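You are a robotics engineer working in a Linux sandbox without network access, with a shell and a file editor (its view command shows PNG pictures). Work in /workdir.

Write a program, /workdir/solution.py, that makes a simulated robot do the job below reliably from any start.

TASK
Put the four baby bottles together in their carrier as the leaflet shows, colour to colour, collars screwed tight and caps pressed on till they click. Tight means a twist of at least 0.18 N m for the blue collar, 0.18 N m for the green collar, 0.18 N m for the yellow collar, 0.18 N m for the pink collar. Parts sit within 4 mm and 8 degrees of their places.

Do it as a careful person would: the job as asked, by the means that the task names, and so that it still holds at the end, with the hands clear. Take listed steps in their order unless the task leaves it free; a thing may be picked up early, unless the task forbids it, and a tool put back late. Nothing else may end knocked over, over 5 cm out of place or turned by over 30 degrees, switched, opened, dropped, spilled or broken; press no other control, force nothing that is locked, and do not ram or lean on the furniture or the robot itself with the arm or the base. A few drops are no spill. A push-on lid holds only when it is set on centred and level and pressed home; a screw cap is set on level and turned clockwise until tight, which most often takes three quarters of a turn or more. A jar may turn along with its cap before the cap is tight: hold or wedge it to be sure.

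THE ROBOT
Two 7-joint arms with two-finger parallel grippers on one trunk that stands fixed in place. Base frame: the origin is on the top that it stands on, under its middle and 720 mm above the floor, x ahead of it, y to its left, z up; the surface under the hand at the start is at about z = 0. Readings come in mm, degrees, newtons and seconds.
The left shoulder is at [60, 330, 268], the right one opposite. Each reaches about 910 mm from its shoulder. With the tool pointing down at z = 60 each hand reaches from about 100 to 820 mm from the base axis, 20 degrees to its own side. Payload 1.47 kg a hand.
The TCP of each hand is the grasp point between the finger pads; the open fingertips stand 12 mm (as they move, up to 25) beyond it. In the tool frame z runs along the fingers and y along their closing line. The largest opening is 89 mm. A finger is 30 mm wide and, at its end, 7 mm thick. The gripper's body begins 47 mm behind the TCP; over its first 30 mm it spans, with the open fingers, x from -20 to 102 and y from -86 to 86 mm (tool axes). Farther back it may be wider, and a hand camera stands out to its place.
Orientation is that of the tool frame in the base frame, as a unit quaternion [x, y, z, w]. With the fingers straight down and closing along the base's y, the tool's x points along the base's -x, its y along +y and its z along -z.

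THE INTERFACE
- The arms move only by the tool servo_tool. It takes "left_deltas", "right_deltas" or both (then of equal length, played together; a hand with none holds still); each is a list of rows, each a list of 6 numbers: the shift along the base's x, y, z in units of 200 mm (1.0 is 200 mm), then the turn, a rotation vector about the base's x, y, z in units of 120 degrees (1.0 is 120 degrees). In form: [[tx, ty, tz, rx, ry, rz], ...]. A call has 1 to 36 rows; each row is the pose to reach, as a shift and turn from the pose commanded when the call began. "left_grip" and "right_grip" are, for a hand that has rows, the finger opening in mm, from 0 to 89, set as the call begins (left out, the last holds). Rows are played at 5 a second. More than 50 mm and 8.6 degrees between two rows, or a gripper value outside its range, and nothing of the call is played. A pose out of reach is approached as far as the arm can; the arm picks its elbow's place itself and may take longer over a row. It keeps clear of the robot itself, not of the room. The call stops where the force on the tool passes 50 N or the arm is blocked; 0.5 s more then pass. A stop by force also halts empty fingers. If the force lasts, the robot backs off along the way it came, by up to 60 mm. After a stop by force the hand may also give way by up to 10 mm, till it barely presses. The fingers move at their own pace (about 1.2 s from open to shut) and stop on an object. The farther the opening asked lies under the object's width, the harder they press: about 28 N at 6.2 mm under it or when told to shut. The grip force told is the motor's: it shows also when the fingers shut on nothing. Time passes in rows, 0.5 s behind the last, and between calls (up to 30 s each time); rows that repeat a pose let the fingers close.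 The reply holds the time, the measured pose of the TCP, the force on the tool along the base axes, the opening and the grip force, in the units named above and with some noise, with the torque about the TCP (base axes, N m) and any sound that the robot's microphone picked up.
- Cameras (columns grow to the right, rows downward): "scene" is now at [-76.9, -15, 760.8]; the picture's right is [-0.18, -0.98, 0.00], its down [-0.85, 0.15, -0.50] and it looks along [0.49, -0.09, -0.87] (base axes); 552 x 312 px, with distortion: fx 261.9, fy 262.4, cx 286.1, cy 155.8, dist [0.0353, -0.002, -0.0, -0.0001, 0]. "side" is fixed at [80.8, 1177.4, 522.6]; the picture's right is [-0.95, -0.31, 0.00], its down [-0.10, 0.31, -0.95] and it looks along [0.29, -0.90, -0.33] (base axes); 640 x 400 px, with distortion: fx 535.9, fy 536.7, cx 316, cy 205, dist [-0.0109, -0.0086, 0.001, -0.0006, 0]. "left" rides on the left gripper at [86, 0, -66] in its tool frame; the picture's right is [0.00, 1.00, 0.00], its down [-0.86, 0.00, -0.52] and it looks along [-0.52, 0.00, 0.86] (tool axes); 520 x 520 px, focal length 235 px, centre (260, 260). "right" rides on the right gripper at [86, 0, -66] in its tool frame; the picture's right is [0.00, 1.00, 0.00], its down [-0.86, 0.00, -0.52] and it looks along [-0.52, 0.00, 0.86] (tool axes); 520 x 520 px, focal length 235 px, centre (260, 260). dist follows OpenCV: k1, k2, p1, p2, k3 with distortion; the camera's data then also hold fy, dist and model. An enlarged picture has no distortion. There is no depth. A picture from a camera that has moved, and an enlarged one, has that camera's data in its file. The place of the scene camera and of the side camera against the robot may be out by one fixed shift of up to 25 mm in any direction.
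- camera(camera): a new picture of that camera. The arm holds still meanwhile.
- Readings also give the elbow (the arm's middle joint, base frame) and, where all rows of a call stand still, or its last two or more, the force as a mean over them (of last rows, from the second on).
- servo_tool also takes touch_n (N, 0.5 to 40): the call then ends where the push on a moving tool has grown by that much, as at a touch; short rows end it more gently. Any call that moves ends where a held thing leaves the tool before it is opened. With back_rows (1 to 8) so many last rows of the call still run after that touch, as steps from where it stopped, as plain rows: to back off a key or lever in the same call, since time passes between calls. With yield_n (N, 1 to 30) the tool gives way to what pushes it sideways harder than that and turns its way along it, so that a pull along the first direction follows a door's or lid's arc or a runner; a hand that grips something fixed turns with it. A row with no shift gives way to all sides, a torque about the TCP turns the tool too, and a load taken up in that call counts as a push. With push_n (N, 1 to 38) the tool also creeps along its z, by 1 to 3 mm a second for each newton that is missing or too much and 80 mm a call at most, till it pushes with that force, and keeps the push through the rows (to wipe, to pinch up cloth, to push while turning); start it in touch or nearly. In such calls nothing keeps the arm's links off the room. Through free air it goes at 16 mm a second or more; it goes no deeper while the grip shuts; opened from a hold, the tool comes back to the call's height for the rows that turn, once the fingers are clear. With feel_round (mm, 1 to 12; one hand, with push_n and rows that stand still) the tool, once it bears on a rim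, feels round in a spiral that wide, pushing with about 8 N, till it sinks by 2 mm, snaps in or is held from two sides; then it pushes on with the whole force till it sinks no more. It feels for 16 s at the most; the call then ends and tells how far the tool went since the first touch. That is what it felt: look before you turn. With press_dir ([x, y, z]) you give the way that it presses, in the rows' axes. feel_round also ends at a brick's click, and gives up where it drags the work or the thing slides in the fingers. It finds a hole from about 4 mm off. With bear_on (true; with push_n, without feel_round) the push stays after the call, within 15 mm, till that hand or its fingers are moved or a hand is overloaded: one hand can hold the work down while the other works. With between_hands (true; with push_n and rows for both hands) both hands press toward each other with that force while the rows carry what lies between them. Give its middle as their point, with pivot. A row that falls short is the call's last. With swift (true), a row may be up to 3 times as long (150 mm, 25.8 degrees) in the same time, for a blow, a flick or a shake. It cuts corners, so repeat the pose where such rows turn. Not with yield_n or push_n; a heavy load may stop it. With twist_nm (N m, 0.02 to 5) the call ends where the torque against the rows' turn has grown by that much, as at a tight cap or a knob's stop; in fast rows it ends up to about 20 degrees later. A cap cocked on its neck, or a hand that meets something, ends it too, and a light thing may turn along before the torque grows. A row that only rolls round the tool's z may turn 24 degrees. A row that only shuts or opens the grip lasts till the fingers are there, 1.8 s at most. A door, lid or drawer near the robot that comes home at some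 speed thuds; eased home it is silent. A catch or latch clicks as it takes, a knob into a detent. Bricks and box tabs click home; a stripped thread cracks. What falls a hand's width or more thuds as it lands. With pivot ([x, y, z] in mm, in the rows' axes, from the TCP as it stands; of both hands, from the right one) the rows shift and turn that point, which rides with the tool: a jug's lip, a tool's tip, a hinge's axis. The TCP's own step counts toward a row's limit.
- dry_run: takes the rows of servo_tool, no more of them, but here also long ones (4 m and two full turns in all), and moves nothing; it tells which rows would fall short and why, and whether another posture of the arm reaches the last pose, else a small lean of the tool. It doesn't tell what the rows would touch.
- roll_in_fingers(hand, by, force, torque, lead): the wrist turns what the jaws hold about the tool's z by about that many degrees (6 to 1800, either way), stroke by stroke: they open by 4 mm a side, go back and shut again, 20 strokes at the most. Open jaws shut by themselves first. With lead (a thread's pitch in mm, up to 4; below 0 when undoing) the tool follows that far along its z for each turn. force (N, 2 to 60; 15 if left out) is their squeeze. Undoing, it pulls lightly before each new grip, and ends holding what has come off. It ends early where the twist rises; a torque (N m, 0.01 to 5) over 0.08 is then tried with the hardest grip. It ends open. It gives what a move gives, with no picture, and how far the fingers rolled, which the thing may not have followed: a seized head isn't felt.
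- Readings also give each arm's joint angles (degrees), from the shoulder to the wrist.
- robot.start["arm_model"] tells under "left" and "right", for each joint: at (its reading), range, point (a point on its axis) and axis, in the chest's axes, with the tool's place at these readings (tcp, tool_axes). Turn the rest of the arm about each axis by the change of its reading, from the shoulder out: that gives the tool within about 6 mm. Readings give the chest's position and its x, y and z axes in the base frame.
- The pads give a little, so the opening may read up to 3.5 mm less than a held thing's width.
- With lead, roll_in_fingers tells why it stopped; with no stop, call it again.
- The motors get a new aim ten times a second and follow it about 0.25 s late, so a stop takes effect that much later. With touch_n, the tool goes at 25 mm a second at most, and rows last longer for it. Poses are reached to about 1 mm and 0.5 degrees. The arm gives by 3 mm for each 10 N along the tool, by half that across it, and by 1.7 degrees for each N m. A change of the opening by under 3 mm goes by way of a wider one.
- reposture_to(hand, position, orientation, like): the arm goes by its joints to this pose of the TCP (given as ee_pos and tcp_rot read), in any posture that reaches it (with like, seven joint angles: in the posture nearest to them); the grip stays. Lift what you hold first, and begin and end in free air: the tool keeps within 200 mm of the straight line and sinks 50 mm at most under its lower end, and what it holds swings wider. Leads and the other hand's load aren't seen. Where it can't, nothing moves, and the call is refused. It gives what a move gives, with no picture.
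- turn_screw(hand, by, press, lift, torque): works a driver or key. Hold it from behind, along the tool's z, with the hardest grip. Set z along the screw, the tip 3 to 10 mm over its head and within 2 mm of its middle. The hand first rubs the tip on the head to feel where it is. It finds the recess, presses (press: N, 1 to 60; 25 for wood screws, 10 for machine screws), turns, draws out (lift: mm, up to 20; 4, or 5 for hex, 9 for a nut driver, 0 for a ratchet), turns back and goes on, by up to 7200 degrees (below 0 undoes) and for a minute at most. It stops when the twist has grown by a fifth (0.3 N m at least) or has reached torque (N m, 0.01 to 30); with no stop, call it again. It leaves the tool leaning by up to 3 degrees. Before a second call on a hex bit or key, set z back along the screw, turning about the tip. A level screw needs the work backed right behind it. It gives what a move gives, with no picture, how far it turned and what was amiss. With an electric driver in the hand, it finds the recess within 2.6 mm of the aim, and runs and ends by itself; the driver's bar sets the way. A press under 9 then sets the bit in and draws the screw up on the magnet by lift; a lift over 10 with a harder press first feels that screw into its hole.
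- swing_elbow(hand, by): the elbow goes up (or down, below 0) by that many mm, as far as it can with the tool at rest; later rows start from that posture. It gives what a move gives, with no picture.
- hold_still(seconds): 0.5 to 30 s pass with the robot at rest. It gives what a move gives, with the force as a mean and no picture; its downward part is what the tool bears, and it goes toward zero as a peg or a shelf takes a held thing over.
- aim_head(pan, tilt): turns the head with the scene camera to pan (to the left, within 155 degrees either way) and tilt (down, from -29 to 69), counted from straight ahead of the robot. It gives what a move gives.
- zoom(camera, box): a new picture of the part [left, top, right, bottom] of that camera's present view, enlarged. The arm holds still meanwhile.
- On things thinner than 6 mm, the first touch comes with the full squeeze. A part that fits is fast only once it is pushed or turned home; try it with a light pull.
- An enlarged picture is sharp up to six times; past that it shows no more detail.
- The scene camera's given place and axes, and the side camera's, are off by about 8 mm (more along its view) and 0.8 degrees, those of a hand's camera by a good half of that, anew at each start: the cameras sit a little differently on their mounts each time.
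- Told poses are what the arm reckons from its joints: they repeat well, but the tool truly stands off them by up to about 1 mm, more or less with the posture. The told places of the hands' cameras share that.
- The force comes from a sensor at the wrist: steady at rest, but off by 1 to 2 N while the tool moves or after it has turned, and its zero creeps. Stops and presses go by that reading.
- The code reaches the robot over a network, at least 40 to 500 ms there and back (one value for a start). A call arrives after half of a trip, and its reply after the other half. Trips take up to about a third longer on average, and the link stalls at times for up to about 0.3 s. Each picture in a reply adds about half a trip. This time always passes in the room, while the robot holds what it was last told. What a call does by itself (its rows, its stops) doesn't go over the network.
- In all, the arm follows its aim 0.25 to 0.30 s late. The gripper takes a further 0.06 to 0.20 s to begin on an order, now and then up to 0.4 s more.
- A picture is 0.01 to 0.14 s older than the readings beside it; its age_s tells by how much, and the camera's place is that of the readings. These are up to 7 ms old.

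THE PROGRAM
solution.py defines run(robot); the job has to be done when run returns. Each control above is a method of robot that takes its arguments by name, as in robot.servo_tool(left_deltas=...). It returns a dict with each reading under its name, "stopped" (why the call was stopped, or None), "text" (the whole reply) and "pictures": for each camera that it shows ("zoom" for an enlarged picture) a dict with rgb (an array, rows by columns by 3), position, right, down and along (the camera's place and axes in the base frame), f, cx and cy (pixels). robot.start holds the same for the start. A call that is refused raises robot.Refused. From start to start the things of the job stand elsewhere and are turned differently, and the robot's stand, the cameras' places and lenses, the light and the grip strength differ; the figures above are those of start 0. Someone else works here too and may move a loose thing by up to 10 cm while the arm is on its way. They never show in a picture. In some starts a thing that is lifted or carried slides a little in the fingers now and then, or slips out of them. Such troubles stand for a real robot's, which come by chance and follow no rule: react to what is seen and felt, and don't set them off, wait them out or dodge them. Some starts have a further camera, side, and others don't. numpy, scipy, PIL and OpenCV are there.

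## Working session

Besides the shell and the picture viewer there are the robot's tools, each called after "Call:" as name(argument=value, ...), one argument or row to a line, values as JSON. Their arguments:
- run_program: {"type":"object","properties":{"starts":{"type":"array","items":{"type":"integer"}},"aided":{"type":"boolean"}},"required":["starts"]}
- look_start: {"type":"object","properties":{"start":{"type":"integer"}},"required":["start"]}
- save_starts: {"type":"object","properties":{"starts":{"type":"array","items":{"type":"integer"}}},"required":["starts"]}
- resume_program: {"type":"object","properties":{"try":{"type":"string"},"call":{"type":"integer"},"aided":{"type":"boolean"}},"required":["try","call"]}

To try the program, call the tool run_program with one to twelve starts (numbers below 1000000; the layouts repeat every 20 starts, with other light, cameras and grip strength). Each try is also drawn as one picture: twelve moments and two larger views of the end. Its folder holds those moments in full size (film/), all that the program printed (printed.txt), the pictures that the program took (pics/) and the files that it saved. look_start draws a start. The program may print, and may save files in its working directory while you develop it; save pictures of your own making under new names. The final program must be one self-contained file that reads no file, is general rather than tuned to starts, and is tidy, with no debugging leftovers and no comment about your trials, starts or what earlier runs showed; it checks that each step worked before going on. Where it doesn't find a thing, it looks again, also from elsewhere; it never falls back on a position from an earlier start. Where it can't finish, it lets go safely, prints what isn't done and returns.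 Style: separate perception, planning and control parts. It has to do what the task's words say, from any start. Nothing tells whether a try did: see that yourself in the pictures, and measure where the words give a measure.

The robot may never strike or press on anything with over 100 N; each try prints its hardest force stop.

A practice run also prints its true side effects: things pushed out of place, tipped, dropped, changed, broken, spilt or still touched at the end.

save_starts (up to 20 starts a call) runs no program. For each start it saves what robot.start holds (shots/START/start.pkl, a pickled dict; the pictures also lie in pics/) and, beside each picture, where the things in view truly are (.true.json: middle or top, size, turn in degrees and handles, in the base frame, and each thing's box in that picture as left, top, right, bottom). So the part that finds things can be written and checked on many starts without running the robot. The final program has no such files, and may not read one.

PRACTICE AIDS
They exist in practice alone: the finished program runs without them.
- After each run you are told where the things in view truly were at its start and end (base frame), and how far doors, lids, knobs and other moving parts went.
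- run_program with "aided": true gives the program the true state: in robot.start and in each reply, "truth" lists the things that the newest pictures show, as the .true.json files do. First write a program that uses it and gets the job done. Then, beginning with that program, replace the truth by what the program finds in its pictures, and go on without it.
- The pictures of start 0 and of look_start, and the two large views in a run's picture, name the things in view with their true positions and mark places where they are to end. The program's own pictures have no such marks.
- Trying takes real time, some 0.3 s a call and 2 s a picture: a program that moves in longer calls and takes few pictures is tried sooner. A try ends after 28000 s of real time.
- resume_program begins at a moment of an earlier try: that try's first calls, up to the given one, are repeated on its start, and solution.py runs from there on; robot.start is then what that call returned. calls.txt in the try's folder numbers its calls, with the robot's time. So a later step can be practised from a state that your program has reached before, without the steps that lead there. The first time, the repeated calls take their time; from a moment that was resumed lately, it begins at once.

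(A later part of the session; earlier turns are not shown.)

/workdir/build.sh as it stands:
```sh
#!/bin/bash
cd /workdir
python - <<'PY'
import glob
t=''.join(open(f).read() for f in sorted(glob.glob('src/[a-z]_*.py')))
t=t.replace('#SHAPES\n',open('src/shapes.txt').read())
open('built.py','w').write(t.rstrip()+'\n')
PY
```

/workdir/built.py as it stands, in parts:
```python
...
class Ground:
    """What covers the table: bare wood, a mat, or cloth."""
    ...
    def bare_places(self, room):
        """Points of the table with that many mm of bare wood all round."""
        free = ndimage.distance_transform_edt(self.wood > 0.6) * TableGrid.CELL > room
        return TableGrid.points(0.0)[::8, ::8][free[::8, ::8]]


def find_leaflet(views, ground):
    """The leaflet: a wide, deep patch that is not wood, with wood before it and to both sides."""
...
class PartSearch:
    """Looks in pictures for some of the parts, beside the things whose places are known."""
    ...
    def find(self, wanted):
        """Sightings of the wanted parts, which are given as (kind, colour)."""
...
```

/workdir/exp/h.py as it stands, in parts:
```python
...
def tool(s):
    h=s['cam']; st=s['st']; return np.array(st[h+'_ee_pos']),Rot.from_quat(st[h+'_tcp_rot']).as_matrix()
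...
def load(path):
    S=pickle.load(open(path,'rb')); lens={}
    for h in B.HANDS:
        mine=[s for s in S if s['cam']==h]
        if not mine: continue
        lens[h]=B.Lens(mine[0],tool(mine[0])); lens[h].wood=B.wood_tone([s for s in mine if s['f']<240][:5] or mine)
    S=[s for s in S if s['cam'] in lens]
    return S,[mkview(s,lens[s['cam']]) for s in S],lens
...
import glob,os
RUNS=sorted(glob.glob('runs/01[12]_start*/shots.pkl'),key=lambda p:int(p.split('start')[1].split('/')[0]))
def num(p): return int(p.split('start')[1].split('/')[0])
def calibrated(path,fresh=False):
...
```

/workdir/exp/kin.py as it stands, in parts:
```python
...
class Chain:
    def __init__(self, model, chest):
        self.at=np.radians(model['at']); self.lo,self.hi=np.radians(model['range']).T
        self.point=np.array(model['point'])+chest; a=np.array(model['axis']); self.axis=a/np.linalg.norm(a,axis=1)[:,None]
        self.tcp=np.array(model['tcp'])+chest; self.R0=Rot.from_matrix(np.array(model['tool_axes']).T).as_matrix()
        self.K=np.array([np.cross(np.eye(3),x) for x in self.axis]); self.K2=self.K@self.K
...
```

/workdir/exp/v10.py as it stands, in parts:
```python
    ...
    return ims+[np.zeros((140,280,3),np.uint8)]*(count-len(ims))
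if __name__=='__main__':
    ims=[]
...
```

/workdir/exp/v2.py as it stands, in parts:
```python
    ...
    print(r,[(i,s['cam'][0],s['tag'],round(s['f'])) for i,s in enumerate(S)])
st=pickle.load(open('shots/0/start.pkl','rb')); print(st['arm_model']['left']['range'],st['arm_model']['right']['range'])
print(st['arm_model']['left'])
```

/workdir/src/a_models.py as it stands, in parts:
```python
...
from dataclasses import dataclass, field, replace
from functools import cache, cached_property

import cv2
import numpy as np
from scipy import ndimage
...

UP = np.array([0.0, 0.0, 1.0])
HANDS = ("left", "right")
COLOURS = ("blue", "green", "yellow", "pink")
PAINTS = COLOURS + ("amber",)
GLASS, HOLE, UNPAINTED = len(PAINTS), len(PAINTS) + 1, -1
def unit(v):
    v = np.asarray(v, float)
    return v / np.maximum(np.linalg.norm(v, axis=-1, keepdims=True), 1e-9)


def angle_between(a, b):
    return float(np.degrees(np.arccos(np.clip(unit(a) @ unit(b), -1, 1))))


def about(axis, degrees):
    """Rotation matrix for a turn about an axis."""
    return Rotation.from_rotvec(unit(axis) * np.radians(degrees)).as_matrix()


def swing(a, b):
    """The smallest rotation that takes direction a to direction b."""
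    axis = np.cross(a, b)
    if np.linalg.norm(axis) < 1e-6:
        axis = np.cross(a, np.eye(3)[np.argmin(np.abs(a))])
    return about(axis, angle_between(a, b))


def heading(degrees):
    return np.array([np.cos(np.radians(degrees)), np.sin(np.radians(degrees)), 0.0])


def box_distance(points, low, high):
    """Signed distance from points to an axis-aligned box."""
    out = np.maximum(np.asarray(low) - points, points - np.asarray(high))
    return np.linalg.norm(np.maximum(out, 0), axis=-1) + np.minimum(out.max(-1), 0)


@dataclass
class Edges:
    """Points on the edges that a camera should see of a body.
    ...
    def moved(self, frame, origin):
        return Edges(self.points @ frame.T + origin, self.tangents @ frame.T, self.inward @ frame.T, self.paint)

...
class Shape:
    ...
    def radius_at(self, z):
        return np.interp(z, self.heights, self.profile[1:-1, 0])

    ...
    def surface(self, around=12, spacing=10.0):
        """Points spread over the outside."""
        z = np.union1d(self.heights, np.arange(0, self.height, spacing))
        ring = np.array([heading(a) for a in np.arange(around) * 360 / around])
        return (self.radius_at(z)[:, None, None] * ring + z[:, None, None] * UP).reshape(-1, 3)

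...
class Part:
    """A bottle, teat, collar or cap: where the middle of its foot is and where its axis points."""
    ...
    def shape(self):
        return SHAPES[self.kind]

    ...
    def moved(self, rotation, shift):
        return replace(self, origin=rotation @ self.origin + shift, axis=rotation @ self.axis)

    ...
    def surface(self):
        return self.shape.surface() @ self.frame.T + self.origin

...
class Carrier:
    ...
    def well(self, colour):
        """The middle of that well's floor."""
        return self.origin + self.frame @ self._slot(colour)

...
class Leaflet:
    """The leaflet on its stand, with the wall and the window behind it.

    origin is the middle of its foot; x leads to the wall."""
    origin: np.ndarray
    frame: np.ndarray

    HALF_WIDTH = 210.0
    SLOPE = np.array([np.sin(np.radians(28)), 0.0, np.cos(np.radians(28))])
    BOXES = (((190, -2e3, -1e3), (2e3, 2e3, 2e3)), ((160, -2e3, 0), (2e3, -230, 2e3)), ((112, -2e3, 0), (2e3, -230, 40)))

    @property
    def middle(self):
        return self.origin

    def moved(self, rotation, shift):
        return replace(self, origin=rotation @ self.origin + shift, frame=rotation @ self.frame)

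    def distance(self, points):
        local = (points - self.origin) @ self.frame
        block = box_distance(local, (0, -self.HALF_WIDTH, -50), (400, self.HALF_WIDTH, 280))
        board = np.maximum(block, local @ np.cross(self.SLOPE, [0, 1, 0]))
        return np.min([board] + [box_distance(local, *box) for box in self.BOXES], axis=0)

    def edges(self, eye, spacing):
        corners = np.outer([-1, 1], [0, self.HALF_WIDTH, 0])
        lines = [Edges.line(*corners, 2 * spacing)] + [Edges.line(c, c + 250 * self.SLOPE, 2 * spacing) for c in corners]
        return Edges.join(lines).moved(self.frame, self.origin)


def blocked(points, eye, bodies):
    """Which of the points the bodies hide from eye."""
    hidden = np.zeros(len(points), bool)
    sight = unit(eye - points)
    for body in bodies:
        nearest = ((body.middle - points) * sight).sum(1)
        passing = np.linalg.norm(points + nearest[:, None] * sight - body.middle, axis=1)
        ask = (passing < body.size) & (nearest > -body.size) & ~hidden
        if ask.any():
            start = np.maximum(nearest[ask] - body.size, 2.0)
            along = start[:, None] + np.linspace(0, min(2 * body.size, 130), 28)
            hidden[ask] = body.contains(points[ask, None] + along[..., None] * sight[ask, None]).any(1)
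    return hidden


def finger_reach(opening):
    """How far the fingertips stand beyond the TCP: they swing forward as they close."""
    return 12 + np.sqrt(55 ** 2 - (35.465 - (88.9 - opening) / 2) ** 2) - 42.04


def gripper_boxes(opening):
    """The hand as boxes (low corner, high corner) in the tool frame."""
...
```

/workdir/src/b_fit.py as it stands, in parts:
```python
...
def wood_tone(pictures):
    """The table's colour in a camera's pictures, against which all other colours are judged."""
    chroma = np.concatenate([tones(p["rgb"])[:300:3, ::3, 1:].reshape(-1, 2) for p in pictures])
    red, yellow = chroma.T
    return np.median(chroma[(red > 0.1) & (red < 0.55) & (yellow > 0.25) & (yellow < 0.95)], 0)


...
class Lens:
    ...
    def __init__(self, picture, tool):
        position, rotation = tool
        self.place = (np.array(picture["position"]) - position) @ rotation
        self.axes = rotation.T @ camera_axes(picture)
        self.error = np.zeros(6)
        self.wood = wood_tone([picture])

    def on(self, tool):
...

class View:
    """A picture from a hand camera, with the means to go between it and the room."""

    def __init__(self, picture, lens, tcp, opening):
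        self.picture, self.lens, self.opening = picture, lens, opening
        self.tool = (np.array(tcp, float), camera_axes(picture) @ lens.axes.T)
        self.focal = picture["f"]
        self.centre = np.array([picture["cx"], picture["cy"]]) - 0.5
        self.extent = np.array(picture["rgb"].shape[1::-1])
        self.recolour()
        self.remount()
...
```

```bash
cd /workdir && python - <<'E'
import re
p='src/a_models.py'; t=open(p).read()
t=t.replace('''from functools import cache, cached_property
''','''from functools import cache, cached_property
from itertools import product
from typing import NamedTuple
''')
t=t.replace('''UP = np.array([0.0, 0.0, 1.0])
HANDS = ("left", "right")
''','''UP = np.array([0.0, 0.0, 1.0])
HANDS = ("left", "right")
KINDS = ("bottle", "teat", "collar", "cap")
''')
t=t.replace('''@dataclass
class Edges:''','''class Pose(NamedTuple):
    """Where the tool is and how it is turned."""
    position: np.ndarray
    rotation: np.ndarray

    DOWN = np.diag([-1.0, 1.0, -1.0])

    @staticmethod
    def facing(position, yaw, roll=0.0, pitch=0.0):
        """The tool pointing down, then leant, then turned about the vertical."""
        lean = Rotation.from_rotvec([roll, pitch, 0], degrees=True).as_matrix()
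        return Pose(np.array(position, float), about(UP, yaw) @ lean @ Pose.DOWN)

    @property
    def attitude(self):
        """The yaw, roll and pitch that facing takes."""
        upright = self.rotation @ self.DOWN
        turn = swing(upright[:, 2], UP) @ upright
        roll, pitch, _ = Rotation.from_matrix(turn.T @ upright).as_rotvec(degrees=True)
        return np.array([bearing(turn[:, 0]), roll, pitch])

    def raised(self, height):
        return Pose(self.position + height * UP, self.rotation)

    def backed(self, distance):
        return Pose(self.position - distance * self.rotation[:, 2], self.rotation)

    def apart(self, other):
        """The distance and the angle to another pose."""
        turn = Rotation.from_matrix(other.rotation @ self.rotation.T).magnitude()
        return np.array([np.linalg.norm(other.position - self.position), np.degrees(turn)])

    def toward(self, other, share):
        turn = Rotation.from_matrix(other.rotation @ self.rotation.T) ** share
        return Pose(self.position + share * (other.position - self.position), turn.as_matrix() @ self.rotation)

    def to_tool(self, body):
        return body.moved(self.rotation.T, -self.position @ self.rotation)

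    def to_base(self, body):
        return body.moved(self.rotation, self.position)


@dataclass
class Edges:''')
t=t.replace('''def box_distance(''','''def bearing(direction):
    return float(np.degrees(np.arctan2(direction[1], direction[0])))


def box_distance(''',1)
t=t.replace('''    HALF_WIDTH = 210.0
''','''    HALF_WIDTH = 210.0
    size = np.inf
''')
t=t.replace('''def blocked(points''','''class Trunk:
    """The fixed parts of the robot: the head's post and the columns of the two arms."""
    COLUMNS = np.array([[60.0, 330.0], [60.0, -330.0]])
    middle, size = np.zeros(3), np.inf

    def distance(self, points):
        post = box_distance(points, (-60, -45, -50), (95, 45, 900))
        return np.minimum(post, np.linalg.norm(points[:, None, :2] - self.COLUMNS, axis=2).min(1) - 64)


@dataclass
class Table:
    """What is known to be on the table."""
    carrier: Carrier = None
    leaflet: Leaflet = None
    ground: "Ground" = None
    loose: list = field(default_factory=list)
    stacks: dict = field(default_factory=lambda: {colour: [] for colour in COLOURS})

    SEATS = {"bottle": 0.0, "teat": 103.0, "collar": 104.0, "cap": 111.5}
    HOME = {"collar": 97.5, "cap": 110.0}

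    @staticmethod
    def sort(kind, colour):
        """The kind and the paint of the part that a bottle of that colour takes."""
        return kind, "amber" if kind == "teat" else colour

    def parts(self):
        return self.loose + [part for stack in self.stacks.values() for part in stack]

    def things(self, *but):
        return [thing for thing in [self.carrier] + self.parts() if thing and thing not in but]

    def fixtures(self):
        return [Trunk()] + ([self.leaflet] if self.leaflet else [])

    def missing(self):
        """The sorts of the parts whose places are not known."""
        sorts = [self.sort(kind, colour) for kind in KINDS for colour in COLOURS]
        for part in self.parts():
            sorts.remove((part.kind, part.colour))
        return sorts

    def seat(self, kind, colour):
        """The part as it stands when it has just been set in its place."""
        stack = self.stacks[colour]
        foot = stack[0].origin if stack else self.carrier.well(colour)
        return Part(*self.sort(kind, colour), foot + self.SEATS[kind] * UP)

    def move_carrier(self, carrier):
        """Take over a new place of the carrier, with all that stands in it."""
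        rotation = carrier.frame @ self.carrier.frame.T
        shift = carrier.origin - rotation @ self.carrier.origin
        self.stacks = {colour: [part.moved(rotation, shift) for part in stack] for colour, stack in self.stacks.items()}
        self.carrier = carrier


def blocked(points''')
open(p,'w').write(t)

p='src/b_fit.py'; t=open(p).read()
t=t.replace('''        self.error = np.zeros(6)
        self.wood = wood_tone([picture])
''','''        self.focal, self.width = picture["f"], len(picture["rgb"])
        self.error = np.zeros(6)
        self.wood = wood_tone([picture])
''')
t=t.replace('''

class View:''','''
    def frame(self, tool, points):
        """The square of the picture that holds the points."""
        eye, axes = self.on(tool)
        local = (points - eye) @ axes
        pixels = np.clip(self.width / 2 + self.focal * local[:, :2] / np.maximum(local[:, 2:], 1), 0, self.width)
        half = max(np.ptp(pixels, axis=0).max(), self.width / 6) / 2
        middle = np.clip((pixels.min(0) + pixels.max(0)) / 2, half, self.width - half)
        return [*map(float, middle - half), *map(float, middle + half)]


class View:''')
open(p,'w').write(t)
E
cat > src/e_plan.py <<'E'


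# ======================================================================================
# Planning
# ======================================================================================


class Chain:
    """One arm's kinematics, for many postures at once."""
    READY = np.array([0.0, 0.0, 0.0, 110.0, 0.0, 70.0, 0.0])

    def __init__(self, model, chest):
        self.at = np.radians(model["at"])
        self.low, self.high = np.radians(np.add(model["range"], [6, -6])).T
        self.pivots, self.axes = np.add(model["point"], chest), unit(model["axis"])
        self.tool = Pose(np.add(model["tcp"], chest), Rotation.from_matrix(np.transpose(model["tool_axes"])).as_matrix())
        self.base = self.pivots[0] * [1, 1, 0]
        self.side = np.sign(self.base[1])

    def forward(self, joints):
        """The tool's places and rotations, and each joint's pivot and axis."""
        rotation, shift = np.tile(np.eye(3), (len(joints), 1, 1)), 0.0
        pivots, axes = [], []
        for pivot, axis, turn in zip(self.pivots, self.axes, (joints - self.at).T):
            pivots.append(rotation @ pivot + shift)
            axes.append(rotation @ axis)
            rotation = rotation @ Rotation.from_rotvec(np.outer(turn, axis)).as_matrix()
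            shift = pivots[-1] - rotation @ pivot
        return rotation @ self.tool.position + shift, rotation @ self.tool.rotation, np.stack(pivots, 1), np.stack(axes, 1)

    def usual(self, pose):
        """A posture near the one in which the arm usually takes that pose."""
        azimuth = bearing(pose.backed(150).position - self.base)
        roll = (pose.attitude[0] - azimuth) % 360 - 180
        return self.READY + self.side * np.array([-azimuth, 0, 0, 0, 0, 0, roll])

    def solve(self, poses):
        """Joint angles for the poses, and which of the poses they reach."""
        places, rotations = map(np.array, zip(*poses))
        joints = np.radians([self.usual(pose) for pose in poses])
        for _ in range(30):
            place, rotation, pivots, axes = self.forward(joints)
            miss = np.c_[(places - place) / 300, Rotation.from_matrix(rotations @ rotation.mT).as_rotvec()]
            levers = np.concatenate([np.cross(axes, place[:, None] - pivots) / 300, axes], 2)
            for _ in range(2):
                step = (levers @ np.linalg.solve(levers.mT @ levers + 1e-3 * np.eye(6), miss[..., None]))[..., 0]
                levers[((joints <= self.low) & (step < 0)) | ((joints >= self.high) & (step > 0))] = 0
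            joints = np.clip(joints + step / np.maximum(np.abs(step).max(1, keepdims=True) / 0.4, 1), self.low, self.high)
        return np.degrees(joints), np.linalg.norm(miss, axis=1) * 300 < 1.0


@cache
def hand_cloud(opening):
    """Points (x, y, z, room wanted round it) on the outside of the hand and the wrist, in the tool frame."""
    cloud = [(0.0, 0.0, z, 62.0) for z in range(-170, -300, -40)]
    for low, high in gripper_boxes(opening):
        spacing, room = (8, 1.5) if high[2] > -40 else (14, 6.0)
        grid = np.array(list(product(*(np.linspace(a, b, int((b - a) / spacing) + 2) for a, b in zip(low, high)))))
        cloud += [(*point, room) for point in grid[box_distance(grid, low, high) > -1e-6]]
    return np.array(cloud)


def placed(cloud, poses):
    return np.array([cloud[:, :3] @ rotation.T + position for position, rotation in poses])


def clearances(cloud, poses, bodies, ample=20.0):
    """For each pose and each body, the room left between the body and a cloud that rides on the tool."""
    points = placed(cloud, poses)
    wanted = np.broadcast_to(cloud[:, 3], points.shape[:2])
    room = np.empty((len(poses), len(bodies)))
    for k, body in enumerate(bodies):
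        offset = points - body.middle
        near = np.einsum("ijk,ijk->ij", offset, offset) < (body.size + ample + wanted) ** 2
        gaps = np.full(near.shape, ample)
        gaps[near] = body.distance(points[near]) - wanted[near]
        room[:, k] = gaps.min(1)
    return room


@dataclass
class Grip:
    """A part as it sits in the tool frame, the width the fingers close to, and how awkward that is."""
    held: Part
    width: float
    effort: float = 0.0

    @staticmethod
    def on(part, lean, height, offset, bite, effort):
        """The fingers pinch the part at that height, offset along their width and bite behind their tips."""
        axis = about([0, 1, 0], -lean) @ -UP
        width = 2 * part.shape.radius_at(height + np.linspace(-bite, 2, 8)).max()
        pinch = np.array([offset, 0.0, finger_reach(width) - bite])
        return Grip(replace(part, origin=pinch - height * axis, axis=axis), width, effort)

    def near(self, part, rotation):
        """The tool pose that holds the part so, turned as little as may be from that rotation."""
        rotation = swing(rotation @ self.held.axis, part.axis) @ rotation
        return Pose(part.origin - rotation @ self.held.origin, rotation)

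    def poses(self, part):
        """The tool poses, all round the part's axis, that hold it so."""
        first = self.near(part, Pose.facing(part.origin, bearing(part.axis)).rotation if part.tilt < 170 else np.eye(3))
        return [self.near(part, about(part.axis, turn) @ first.rotation) for turn in range(0, 360, 15)]


def upright_grips(part):
    """Grips from over the part's top that leave its foot free."""
    lowest = {"bottle": 95.5, "teat": 11.3, "collar": 2.5, "cap": 11.0}[part.kind]
    for lean in (0, 10, -10, 20, -20, 28, -28):
        offset, (cos, sin, _) = -7 * np.clip(lean / 20, -1, 1), np.abs(heading(lean))
        yield Grip.on(part, lean, lowest + (15 - abs(offset)) * sin + 5 * cos, offset, 5, abs(lean) / 10)


def side_grips(part, leans):
    """Grips at so many degrees to the part's axis, for turning it over."""
    heights = {"bottle": (50, 66), "teat": (8.5,), "collar": (7,), "cap": (15,)}[part.kind]
    for (rank, lean), height, offset, bite in product(enumerate(leans), heights, (0, -8, 8), (10, 5)):
        yield Grip.on(part, lean, height, offset, bite, 0.5 * rank + abs(offset) / 8 + (10 - bite) / 5)


class Stance(NamedTuple):
    """A pose at which to take or leave a part, the pose to come from, and how wide to open there."""
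    cost: float
    pose: Pose
    hover: Pose
    opening: float


class Transfer(NamedTuple):
    hand: str
    part: Part
    grip: Grip
    pick: Stance
    goal: Part


class Planner:
    """Chooses hands, grips, poses and routes that keep clear of what is on the table."""
    STAND_OFF = 65.0
    LEAD_IN = {"bottle": 42.0, "teat": 30.0, "collar": 58.0, "cap": 52.0}
    CRUISE = 200.0

    def __init__(self, table, start):
        self.table = table
        self.chains = {hand: Chain(start["arm_model"][hand], start["chest position"]) for hand in HANDS}
        self.shunned = []

    def shun(self, hand, pose):
        """Remember that a pose did not work."""
        self.shunned.append((hand, pose))

    def next_transfer(self, part, seat):
        """The transfer that seats the part, else one that brings it nearer to that, else None."""
        spots = self.free_spots(part)
        standing = [replace(part, origin=spot, axis=UP) for spot in spots]
        attempts = [(part, upright_grips(part), [seat]), (part, upright_grips(part), standing)]
        if part.tilt > 25:
            lying = [self._laid(part, spot) for spot in spots]
            attempts += [(part, side_grips(part, (55, 62, 45, 70)), standing),
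                         (part, side_grips(part, (90, 110, 135, -135, 145, -145)), lying)]
        for other in sorted(self.table.loose, key=lambda o: np.linalg.norm(o.middle - part.middle))[1:3]:
            aside = [replace(other, origin=spot, axis=UP) for spot in spots]
            attempts.append((other, [*upright_grips(other), *side_grips(other, (55, 62))], aside))
        return next(filter(None, (self._transfer(*attempt) for attempt in attempts)), None)

    def _laid(self, part, spot):
        """The part on its side at spot, with its top toward the nearer arm."""
        base = min((chain.base for chain in self.chains.values()), key=lambda b: np.linalg.norm(b - spot))
        return replace(part, origin=spot + part.shape.radius * UP - part.shape.height / 2 * unit(base - spot),
                       axis=unit(base - spot))

    def free_spots(self, part, count=10):
        """Bare places with room round them, handy for the arms and not far from the part."""
        spots = self.table.ground.bare_places(35)
        room = np.min([body.distance(spots + 10 * UP) for body in self.table.things(part) + self.table.fixtures()], 0)
        reach = np.linalg.norm(spots[:, None, :2] - Trunk.COLUMNS, axis=2)
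        cost = (np.abs(reach.min(1) - 380) + 2 * np.maximum(reach.max(1) - 680, 0) * (part.tilt < 25)
                + 0.3 * np.linalg.norm(spots - part.middle, axis=1) + 3 * np.maximum(100 - room, 0))
        chosen = []
        for k in np.argsort(cost):
            if room[k] > 50 and len(chosen) < count and all(np.linalg.norm(spots[k] - c) > 70 for c in chosen):
                chosen.append(spots[k])
        return chosen

    def _transfer(self, part, grips, goals):
        best, least = None, np.inf
        options = [(grip.effort + np.linalg.norm(part.middle - chain.base) / 300, hand, grip)
                   for grip in grips for hand, chain in self.chains.items()]
        for effort, hand, grip in sorted(options, key=lambda option: option[0]):
            pick = effort + 1 < least and self.pick_stance(hand, grip, part)
            for rank, goal in enumerate(goals if pick else []):
                cost = effort + pick.cost + 0.3 * rank
                drop = cost + 1 < least and self.drop_stance(hand, grip, goal, part)
                if drop and cost + drop.cost < least:
                    best, least = Transfer(hand, part, grip, pick, goal), cost + drop.cost
        return best

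    def pick_stance(self, hand, grip, part):
        return self._stance(hand, grip, part, self.table.things(part), lambda pose: pose.backed(self.STAND_OFF))

    def drop_stance(self, hand, grip, goal, *gone):
        return self._stance(hand, grip, goal, self.table.things(*gone), lambda pose: pose.raised(self.LEAD_IN[goal.kind]))

    def _stance(self, hand, grip, part, things, hover):
        """The best pose round the part's axis for that grip, or None."""
        chain = self.chains[hand]
        poses = [p for p in grip.poses(part) if self._tenable(chain, p, grip.width)]
        if not poses:
            return None
        joints, reached = chain.solve(poses + [hover(pose) for pose in poses])
        wrist = np.abs(joints[:, 6]).reshape(2, -1).max(0)
        strain = np.where(reached.reshape(2, -1).all(0), wrist / 400 + np.maximum(wrist - 140, 0) / 8, np.inf)
        strain += [self._posture_cost(hand, pose, q) + self._sight_cost(hover(pose), part, things)
                   for pose, q in zip(poses, joints)]
        stances = []
        for spare, effort in ((14, 0.0), (7, 2.0)):
            opening = round(grip.width + spare)
            costs = strain + effort + self._crowding(poses, opening, part, things)
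            stances += [Stance(cost, pose, hover(pose), opening) for cost, pose in zip(costs, poses) if cost < np.inf]
            if costs.min() < 2:
                break
        return min(stances, key=lambda stance: stance.cost, default=None)

    @staticmethod
    def _tenable(chain, pose, width):
        """Whether the hand stays over the table, leans no more than it can, and is near enough to its arm."""
        cloud = hand_cloud(round(width))
        return (angle_between(pose.rotation[:, 2], -UP) < 71 and (placed(cloud, [pose])[0, :, 2] - cloud[:, 3]).min() > 0
                and np.linalg.norm(pose.backed(247).position - chain.pivots[1]) < 730)

    def _posture_cost(self, hand, pose, joints):
        tried = sum(who == hand and (pose.apart(failed) < (40, 25)).all() for who, failed in self.shunned)
        lean = angle_between(pose.rotation[:, 2], -UP)
        return 12.0 * tried + (lean / 50) ** 2 + max(40 - joints[3], 0) / 8 + max(joints[3] - 165, 0) / 4

    @staticmethod
    def _sight_cost(hover, part, things):
        """How much the things beside the part hide of it and of what it stands on."""
        line = np.linspace(part.middle * [1, 1, 0] + 10 * UP, part.middle, 6)
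        eye = hover.position + hover.rotation @ [86, 0, -66]
        beside = [t for t in things if isinstance(t, Part) and 30 < np.linalg.norm((t.middle - part.middle)[:2]) < 130]
        return 3.0 * blocked(line, eye, beside).mean()

    def _crowding(self, poses, opening, part, things):
        """The cost of the open hand's nearness to things at each pose; infinite where it would touch them."""
        cloud = hand_cloud(opening)
        room = clearances(cloud, poses, things + self.table.fixtures())
        points = placed(cloud, poses)
        sunk = np.maximum(self.table.ground.height(points) - points[..., 2], 0).max(1)
        cost = (np.maximum(10 - room, 0) ** 2).sum(1) / 20 + sunk / 4
        return np.where((room.min(1) > 0) & (clearances(cloud, poses[:1], [part]) > -1).all(), cost, np.inf)

    def routes(self, hand, start, joints, goal, opening, held):
        """Lists of poses that lead from start to goal clear of everything, the shortest first."""
        cloud = hand_cloud(round(opening))
        if held:
            cloud = np.r_[cloud, np.pad(held.surface(), ((0, 0), (0, 1)), constant_values=3.0)]
        floor = 0.0 if held or (start.apart(goal) < (60, 20)).all() else self.CRUISE
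        sweeps = [self._sweep(self.chains[hand], start, joints, goal, bulge) for bulge in (0, -60, -120, -200, 80, 160)]
        for sweep in sorted(sweeps, key=lambda poses: np.linalg.norm(np.diff([p.position for p in poses], axis=0), axis=1).sum()):
            lifts = self._lifts(sweep, cloud, floor)
            if np.isfinite(lifts).all():
                lifts = np.minimum(np.maximum.accumulate(lifts), np.maximum.accumulate(lifts[::-1])[::-1])
                yield [pose.raised(lift) for pose, lift in zip(sweep, ndimage.maximum_filter1d(lifts, 3))] + [goal]

    @staticmethod
    def _sweep(chain, start, joints, goal, bulge):
        """Poses along an arc round the arm's column, with the wrist turning the way that its joint allows."""
        def polar(pose):
            offset = pose.position - chain.base
            return np.array([bearing(offset), np.hypot(*offset[:2]), offset[2]])

        first, last = polar(start), polar(goal)
        turn = goal.attitude - start.attitude
        swivel = last[0] - first[0]
        roll = chain.side * (chain.usual(goal)[6] - joints[6])
        turn[0] = roll + (turn[0] - swivel - roll + 180) % 360 - 180
        length = np.linalg.norm(goal.position - start.position) + abs(bulge)
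        poses = []
        for share in np.linspace(0, 1, 2 + int(max(length / 28, np.abs(turn).max() / 10))):
            azimuth, radius, height = first + share * (last - first)
            radius = max(radius + bulge * np.sin(np.pi * share), min(first[1], last[1], 240))
            attitude = start.attitude + turn * (3 - 2 * share) * share ** 2 + [share * swivel, 0, 0]
            poses.append(Pose.facing(chain.base + radius * heading(azimuth) + height * UP, *attitude))
        return poses

    def _lifts(self, poses, cloud, floor):
        """How far each pose must be raised to pass; infinite where that does not help."""
        things, fixtures = self.table.things(), self.table.fixtures()
        points = placed(cloud, poses)
        ground = self.table.ground.height(points) if self.table.ground else 0.0
        lifts = np.maximum((ground + 20 + cloud[:, 3] - points[..., 2]).max(1), [floor - p.position[2] for p in poses]).clip(0)
        unsure = np.arange(len(poses))
        for _ in range(15):
            room = clearances(cloud, [poses[k].raised(lifts[k]) for k in unsure], things + fixtures)
            unsure = unsure[(room < [12.0] * len(things) + [0.0] * len(fixtures)).any(1)]
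            if not len(unsure):
                return lifts
            lifts[unsure] += 15
        lifts[unsure] = np.inf
        return lifts
E
cat > exp/t_plan.py <<'E'
from h import *
import sys
def table(k,path):
    f=path.replace('shots.pkl','scene.pkl')
    if os.path.exists(f): return pickle.load(open(f,'rb'))
    S,V,lens,c=calibrated(path); V=[v for v in V if v.focal<240]
    g=B.Ground(V); L=B.find_leaflet(V,g)
    W=[B.Table.sort(a,b) for a in B.KINDS for b in B.COLOURS]
    ok=lambda s: L.distance(s[None])[0]>-5 and (c.distance(s[None]*[1,1,0])[0]>0)
    F=B.PartSearch(V,g,[c],ok).find(W)
    T=B.Table(c,L,g,[f.part for f in F]); pickle.dump(T,open(f,'wb')); return T
if __name__=='__main__':
  for path in RUNS:
    k=num(path)
    if len(sys.argv)>1 and str(k) not in sys.argv[1:]: continue
    T=table(k,path); st=pickle.load(open(f'shots/{k}/start.pkl','rb')); P=B.Planner(T,st); t0=time.time(); out=[]
    T.loose=[B.replace(p,origin=p.origin*[1,1,0]+B.UP*(8 if p.lowest>3 else 0),axis=B.UP) if p.tilt<(15 if p.kind=='teat' else 4) else p for p in T.loose]
    pose={h:B.Pose.facing((180,560*s,350),242*s) for h,s in (('left',1),('right',-1))}
    def go(h,goal,op,held):
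        q=P.chains[h].solve([pose[h]])[0][0]
        for n,r in enumerate(P.routes(h,pose[h],q,goal,op,held)):
            if P.chains[h].solve(r)[1].all(): pose[h]=goal; return f'{max(p.position[2] for p in r):.0f}'+"'"*n
        pose[h]=goal; return 'NOROUTE'
    for kind in B.KINDS:
        for col in (B.COLOURS[::-1] if kind in('bottle','teat') else B.COLOURS):
          for _ in range(4):
            c=[p for p in T.loose if (p.kind,p.colour)==T.sort(kind,col)]
            if not c: out.append('MISSING'); T.stacks[col].append(T.seat(kind,col)); break
            seat=T.seat(kind,col); t=time.time(); tr=P.next_transfer(min(c,key=lambda p:np.linalg.norm(p.middle-seat.middle)),seat)
            if not tr: out.append(f'NOPLAN {col} {kind} {c[0].middle}'); T.stacks[col].append(seat); T.loose.remove(c[0]); break
            a=go(tr.hand,tr.pick.hover,tr.pick.opening,None); T.loose.remove(tr.part); pose[tr.hand]=tr.pick.pose.raised(25)
            d=P.drop_stance(tr.hand,tr.grip,tr.goal); b=go(tr.hand,d.hover,tr.grip.width,tr.grip.held); pose[tr.hand]=d.pose.backed(65)
            lean=np.degrees(np.arctan2(tr.grip.held.axis[0],-tr.grip.held.axis[2]))
            if abs(lean)>1 or tr.pick.cost>3 or d.cost>5 or not (a+b).isdigit() or time.time()-t>3: out.append(f'[{tr.part.name} t{tr.part.tilt:.0f} {tr.hand[0]} l{lean:.0f} c{tr.pick.cost:.1f}/{d.cost:.1f} {a} {b} {time.time()-t:.0f}s'+(']' if tr.goal is seat else f' ->{tr.goal.middle.round()}]'))
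            if tr.goal is seat: T.stacks[col].append(B.replace(seat,origin=seat.origin-B.UP*6.5*(kind=='collar'))); break
            T.loose.append(tr.goal)
    print(k,f'{time.time()-t0:.0f}s',*out,flush=True)
E
./build.sh; export OMP_NUM_THREADS=1 OPENBLAS_NUM_THREADS=1; (timeout 550 python exp/t_plan.py 0 1 2 3 4 5 7 8 > /tmp/o1 2>&1 &  timeout 550 python exp/t_plan.py 9 10 11 12 14 15 17 > /tmp/o2 2>&1; wait); cat /tmp/o1 /tmp/o2
```

```text
0 7s [teat t0 r l-10 c0.2/1.0 NOROUTE 195 2s]
1 9s [blue bottle t90 l l70 c0.4/2.0 NOROUTE 96 3s ->[328. 700.  55.]] [blue bottle t0 l l0 c0.0/0.0 NOROUTE 195 1s] [teat t0 l l-10 c1.4/1.0 212 179 1s]
2 7s [teat t0 r l10 c0.0/1.0 212 188 1s]
3 6s [teat t0 l l-20 c0.3/1.5 212 196 1s]
4 11s [blue bottle t88 l l70 c3.9/2.1 NOROUTE 89 2s ->[456. 476.  55.]] [blue bottle t0 l l0 c0.0/0.0 NOROUTE 187 1s] [teat t0 l l-10 c2.6/1.0 212 180 1s] [yellow collar t0 l l0 c1.4/0.0 NOROUTE 217 1s] [pink collar t0 r l-10 c2.6/0.1 204 212 1s] [green cap t0 r l-20 c0.3/0.2 207 220 1s]
5 6s
7 8s [yellow bottle t91 l l55 c0.6/1.2 203 115 2s ->[392. 636.  55.]]
8 9s [pink bottle t0 r l0 c0.0/0.5 NOROUTE NOROUTE 2s] [teat t0 r l10 c1.0/1.0 NOROUTE 194 1s] [pink collar t0 r l0 c2.5/0.3 207 212' 1s]
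9 15s [green bottle t45 l l62 c0.2/1.8 206 133 4s ->[424. 508.  55.]] [green bottle t0 l l0 c0.0/0.0 NOROUTE 185 1s] [blue bottle t91 l l90 c0.9/0.7 206 83 2s ->[424. 508.  26.]] [blue bottle t90 l l62 c0.7/1.6 202 98 2s ->[456. 508.  55.]] [blue bottle t0 l l0 c0.0/0.0 NOROUTE 187 1s] [teat t0 l l-10 c0.4/1.0 212 194 1s] [teat t0 r l-10 c0.3/1.0 350 194 1s]
10 7s [teat t48 l l10 c1.8/1.0 212 187 1s] [pink collar t0 r l-10 c2.6/0.1 204 212 1s]
11 10s [blue bottle t90 l l70 c2.1/2.0 NOROUTE 112 4s ->[488. 508.  55.]] [teat t0 l l-10 c0.1/1.0 215 194 0s]
12 6s [teat t0 r l10 c0.0/1.0 203 191 1s] [blue cap t0 r l10 c0.7/0.0 210 222 0s]
14 7s [green bottle t0 l l0 c0.0/0.0 NOROUTE 192 1s] [pink collar t0 l l10 c1.0/0.1 212 217 1s]
15 16s [green bottle t90 l l62 c0.4/1.6 213 114 9s ->[456. 540.  55.]] [green bottle t0 l l0 c0.0/0.0 NOROUTE 180 1s] [teat t0 l l-10 c0.1/1.0 213 194 1s] [yellow collar t0 r l-10 c0.1/0.0 205 212 1s] [pink cap t0 r l0 c3.0/0.0 218 226 1s]
17 18s [pink bottle t89 l l110 c5.0/1.6 350 184 5s ->[392. 508.  26.]] [pink bottle t90 l l62 c0.7/1.6 201 105 6s ->[424. 604.  55.]] [teat t0 r l-20 c0.5/1.5 NOROUTE 196 2s] [yellow collar t0 r l-10 c2.6/0.1 205 212 1s]
```

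```bash
cd /workdir && ls -la src exp/t_plan.py && wc -l src/*.py && cat /tmp/o1 /tmp/o2 | cut -c1-200 | head -5
```

```text
-rw-r--r-- 1 agent agent 2707 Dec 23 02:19 exp/t_plan.py

src:
total 80
drwxr-xr-x 2 agent agent  4096 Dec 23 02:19 .
drwxr-xr-x 9 agent agent  4096 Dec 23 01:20 ..
-rw-r--r-- 1 agent agent 20531 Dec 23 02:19 a_models.py
-rw-r--r-- 1 agent agent 10671 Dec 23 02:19 b_fit.py
-rw-r--r-- 1 agent agent  6072 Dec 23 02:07 c_find.py
-rw-r--r-- 1 agent agent  7548 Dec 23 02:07 d_find.py
-rw-r--r-- 1 agent agent 16155 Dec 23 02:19 e_plan.py
-rw-r--r-- 1 agent agent   728 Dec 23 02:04 shapes.txt
  489 src/a_models.py
  233 src/b_fit.py
  130 src/c_find.py
  149 src/d_find.py
  302 src/e_plan.py
 1303 total
0 7s [teat t0 r l-10 c0.2/1.0 NOROUTE 195 2s]
1 9s [blue bottle t90 l l70 c0.4/2.0 NOROUTE 96 3s ->[328. 700.  55.]] [blue bottle t0 l l0 c0.0/0.0 NOROUTE 195 1s] [teat t0 l l-10 c1.4/1.0 212 179 1s]
2 7s [teat t0 r l10 c0.0/1.0 212 188 1s]
3 6s [teat t0 l l-20 c0.3/1.5 212 196 1s]
4 11s [blue bottle t88 l l70 c3.9/2.1 NOROUTE 89 2s ->[456. 476.  55.]] [blue bottle t0 l l0 c0.0/0.0 NOROUTE 187 1s] [teat t0 l l-10 c2.6/1.0 212 180 1s] [yellow collar t0 l l0 c1.4/0.0 NOROUTE 217 1
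```

```bash
cd /workdir && cat > exp/dbg2.py <<'E'
from t_plan import *
def setup(k):
    path=[p for p in RUNS if num(p)==k][0]; T=table(k,path); st=pickle.load(open(f'shots/{k}/start.pkl','rb')); return T,B.Planner(T,st)
def why(P,h,start,goal,op,held=None):
    ch=P.chains[h]; q=ch.solve([start])[0][0]; cloud=B.hand_cloud(op)
    print('start',start.position,start.attitude,q,'goal',goal.position,goal.attitude,ch.solve([goal]))
    for b in (0,-60,-120,-200,80,160):
        sw=P._sweep(ch,start,q,goal,b); l=P._lifts(sw,cloud,200)
        print(b,'lifts',l.round(0), 'ik', ch.solve([p.raised(x if np.isfinite(x) else 0) for p,x in zip(sw,l)])[1].astype(int))
if __name__=='__main__':
    T,P=setup(1); b=[p for p in T.loose if p.name=='blue bottle'][0]
    tr=P.next_transfer(b,T.seat('bottle','blue')); print(T.leaflet.origin,b.axis)
    why(P,'left',B.Pose.facing((370,170,200),150),tr.pick.hover,tr.pick.opening)
    T,P=setup(8); b=[p for p in T.loose if p.name=='pink bottle'][0]; b=B.replace(b,axis=B.UP); T.loose=[p for p in T.loose if p.name!='pink bottle']+[b]
    for g in B.upright_grips(b):
        s=P.pick_stance('left',g,b); print(s and (s.cost,s.pose.attitude,P.chains['left'].solve([s.pose])[0]))
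    T,P=setup(0); b=min([p for p in T.loose if p.kind=='teat'],key=lambda p:p.origin[1]); b.axis=B.UP
    g=list(B.upright_grips(b))[2]; s=P.pick_stance('right',g,b)
    why(P,'right',B.Pose.facing((180,-560,350),-242),s.hover,s.opening)
E
timeout 300 python exp/dbg2.py 2>&1 | cut -c1-330
```

```text
[552.4  169.08   0.  ] [1. 0. 0.]
start [370. 170. 200.] [150.   0.   0.] [ 27.29 -21.67   0.01 143.18   0.    58.5   -2.7 ] goal [596.48 515.33  94.78] [-179.87   -0.    -19.83] (array([[-16.56,  42.87,  -0.27,  75.62,  -5.47,  80.62, -14.85]]), array([ True]))
0 lifts [  0.   7.  13.  20.  26.  33.  39.  46.  53.  59.  66. 102. 124. 115.  92.  inf  inf] ik [1 1 1 1 1 1 1 1 1 1 1 1 1 1 1 1 1]
-60 lifts [ 0.  6. 12. 18. 23. 29. 35. 41. 47. 53. 58. 64. 70. 76. 82. 88. 94. 99. inf] ik [1 1 1 1 1 1 1 1 1 1 1 1 1 1 1 1 1 1 1]
-120 lifts [  0.   5.  11.  16.  21.  26.  32.  37.  42.  47.  53.  58.  63.  68.  74.  79.  84.  89.  95. 100.  inf] ik [1 1 1 1 1 1 1 1 1 1 1 1 1 1 1 1 1 1 1 1 1]
-200 lifts [  0.   5.   9.  14.  18.  23.  27.  32.  37.  41.  46.  50.  55.  59.  64.  69.  73.  78.  82.  87.  91.  96. 101.  inf] ik [1 1 1 1 1 1 1 1 1 1 1 1 1 1 1 1 1 1 1 1 1 1 1 1]
80 lifts [  0.   6.  11.  17.  22.  28.  33.  39.  74.  95. 115.  inf  inf  inf  inf  inf  inf  inf  inf  inf] ik [1 1 1 1 1 1 1 1 1 1 1 1 1 1 1 1 1 1 1 1]
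160 lifts [ 0.  5. 10. 15. 20. 25. 60. 80. inf inf inf inf inf inf inf inf inf inf inf inf inf inf] ik [1 1 1 1 1 1 1 1 1 1 1 1 1 1 1 1 1 1 1 1 1 1]
(np.float64(2.5652843408758703), array([90.,  0.,  0.]), array([[ 63.87, -97.68,  54.2 , 175.  ,  54.86, 100.58, -22.  ]]))
(np.float64(2.8865367251798872), array([-15.,  -0.,  10.]), array([[  51.09,  -95.34,   49.79,  175.  ,   56.93,  106.14, -138.61]]))
(np.float64(2.0974590827837147), array([ 45.,  -0., -10.]), array([[118.76, -51.11,   0.82, 173.08,  -2.23,  67.67, -14.76]]))
(np.float64(2.2427048891629804), array([180.,  -0.,  20.]), array([[130.47, -46.85,   4.37, 171.7 , -12.06,  69.38, 138.76]]))
(np.float64(0.7457695820686576), array([ 30.,  -0., -20.]), array([[124.17, -39.3 ,   2.3 , 167.13,  -7.03,  70.61, -20.87]]))
(np.float64(2.2577986403600323), array([165.,   0.,  28.]), array([[138.86, -43.7 ,   6.7 , 171.38, -18.12,  70.93, 136.82]]))
(np.float64(0.35567807614667846), array([ 30.,   0., -28.]), array([[126.71, -28.9 ,   2.54, 161.42,  -8.97,  73.95, -16.83]]))
start [ 180. -560.  350.] [118.   0.   0.] [-62.48 -42.45  -0.   132.53  -0.    89.91  -0.47] goal [254.31  69.52 101.47] [-120.   -0.  -10.] (array([[ 63.77,  12.32,  -0.02, 122.33,   0.79,  55.33,   3.26]]), array([ True]))
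0 lifts [ 0.  0.  0.  0.  0.  0.  0.  0.  0.  0.  0.  0.  0.  0.  0.  0.  9. 19. 29. 39. 49. 59. 69. 79. 89. 99.] ik [1 1 1 1 1 1 1 1 1 1 1 1 1 1 1 1 1 1 1 1 1 1 1 1 1 1]
-60 lifts [ 0.  0.  0.  0.  0.  0.  0.  0.  0.  0.  0.  0.  0.  0.  0.  0.  0.  6. 16. 25. 34. 43. 53. 62. 71. 80. 89. 99.] ik [1 1 1 1 1 1 1 1 1 1 1 1 1 1 1 1 1 1 1 1 1 1 1 1 1 1 1 1]
-120 lifts [ 0.  0.  0.  0.  0.  0.  0.  0.  0.  0.  0.  0.  0.  0.  0.  0.  0.  0.  4. 13. 21. 30. 39. 47. 56. 64. 73. 81. 90. 99.] ik [1 1 1 1 1 1 1 1 1 1 1 1 1 1 1 1 1 1 1 1 1 1 1 1 1 1 1 1 1 1]
-200 lifts [ 0.  0.  0.  0.  0.  0.  0.  0.  0.  0.  0.  0.  0.  0.  0.  0.  0.  0.  0.  0.  5. 13. 21. 29. 36. 44. 52. 60. 67. 75. 83. 91. 99.] ik [1 1 1 1 1 1 1 1 1 1 1 1 1 1 1 1 1 1 1 1 1 1 1 1 1 1 1 1 1 1 1 1 1]
80 lifts [ 0.  0.  0.  0.  0.  0.  0.  0.  0.  0.  0.  0.  0.  0.  0.  0.  0.  1. 10. 19. 28. 36. 45. 54. 63. 72. 81. 90. 99.] ik [1 1 1 1 1 1 1 1 1 1 1 1 1 1 1 1 1 1 1 1 1 1 1 1 1 1 1 1 1]
160 lifts [ 0.  0.  0.  0.  0.  0.  0.  0.  0.  0.  0.  0.  0.  0.  0.  0.  0. 30. 30. 32. 25. 18. 26. 34. 42. 50. 58. 66. 74. 82. 91. 99.] ik [1 1 1 1 1 1 1 1 1 1 1 1 1 1 1 1 1 1 1 1 1 1 1 1 1 1 1 1 1 1 1 1]
```

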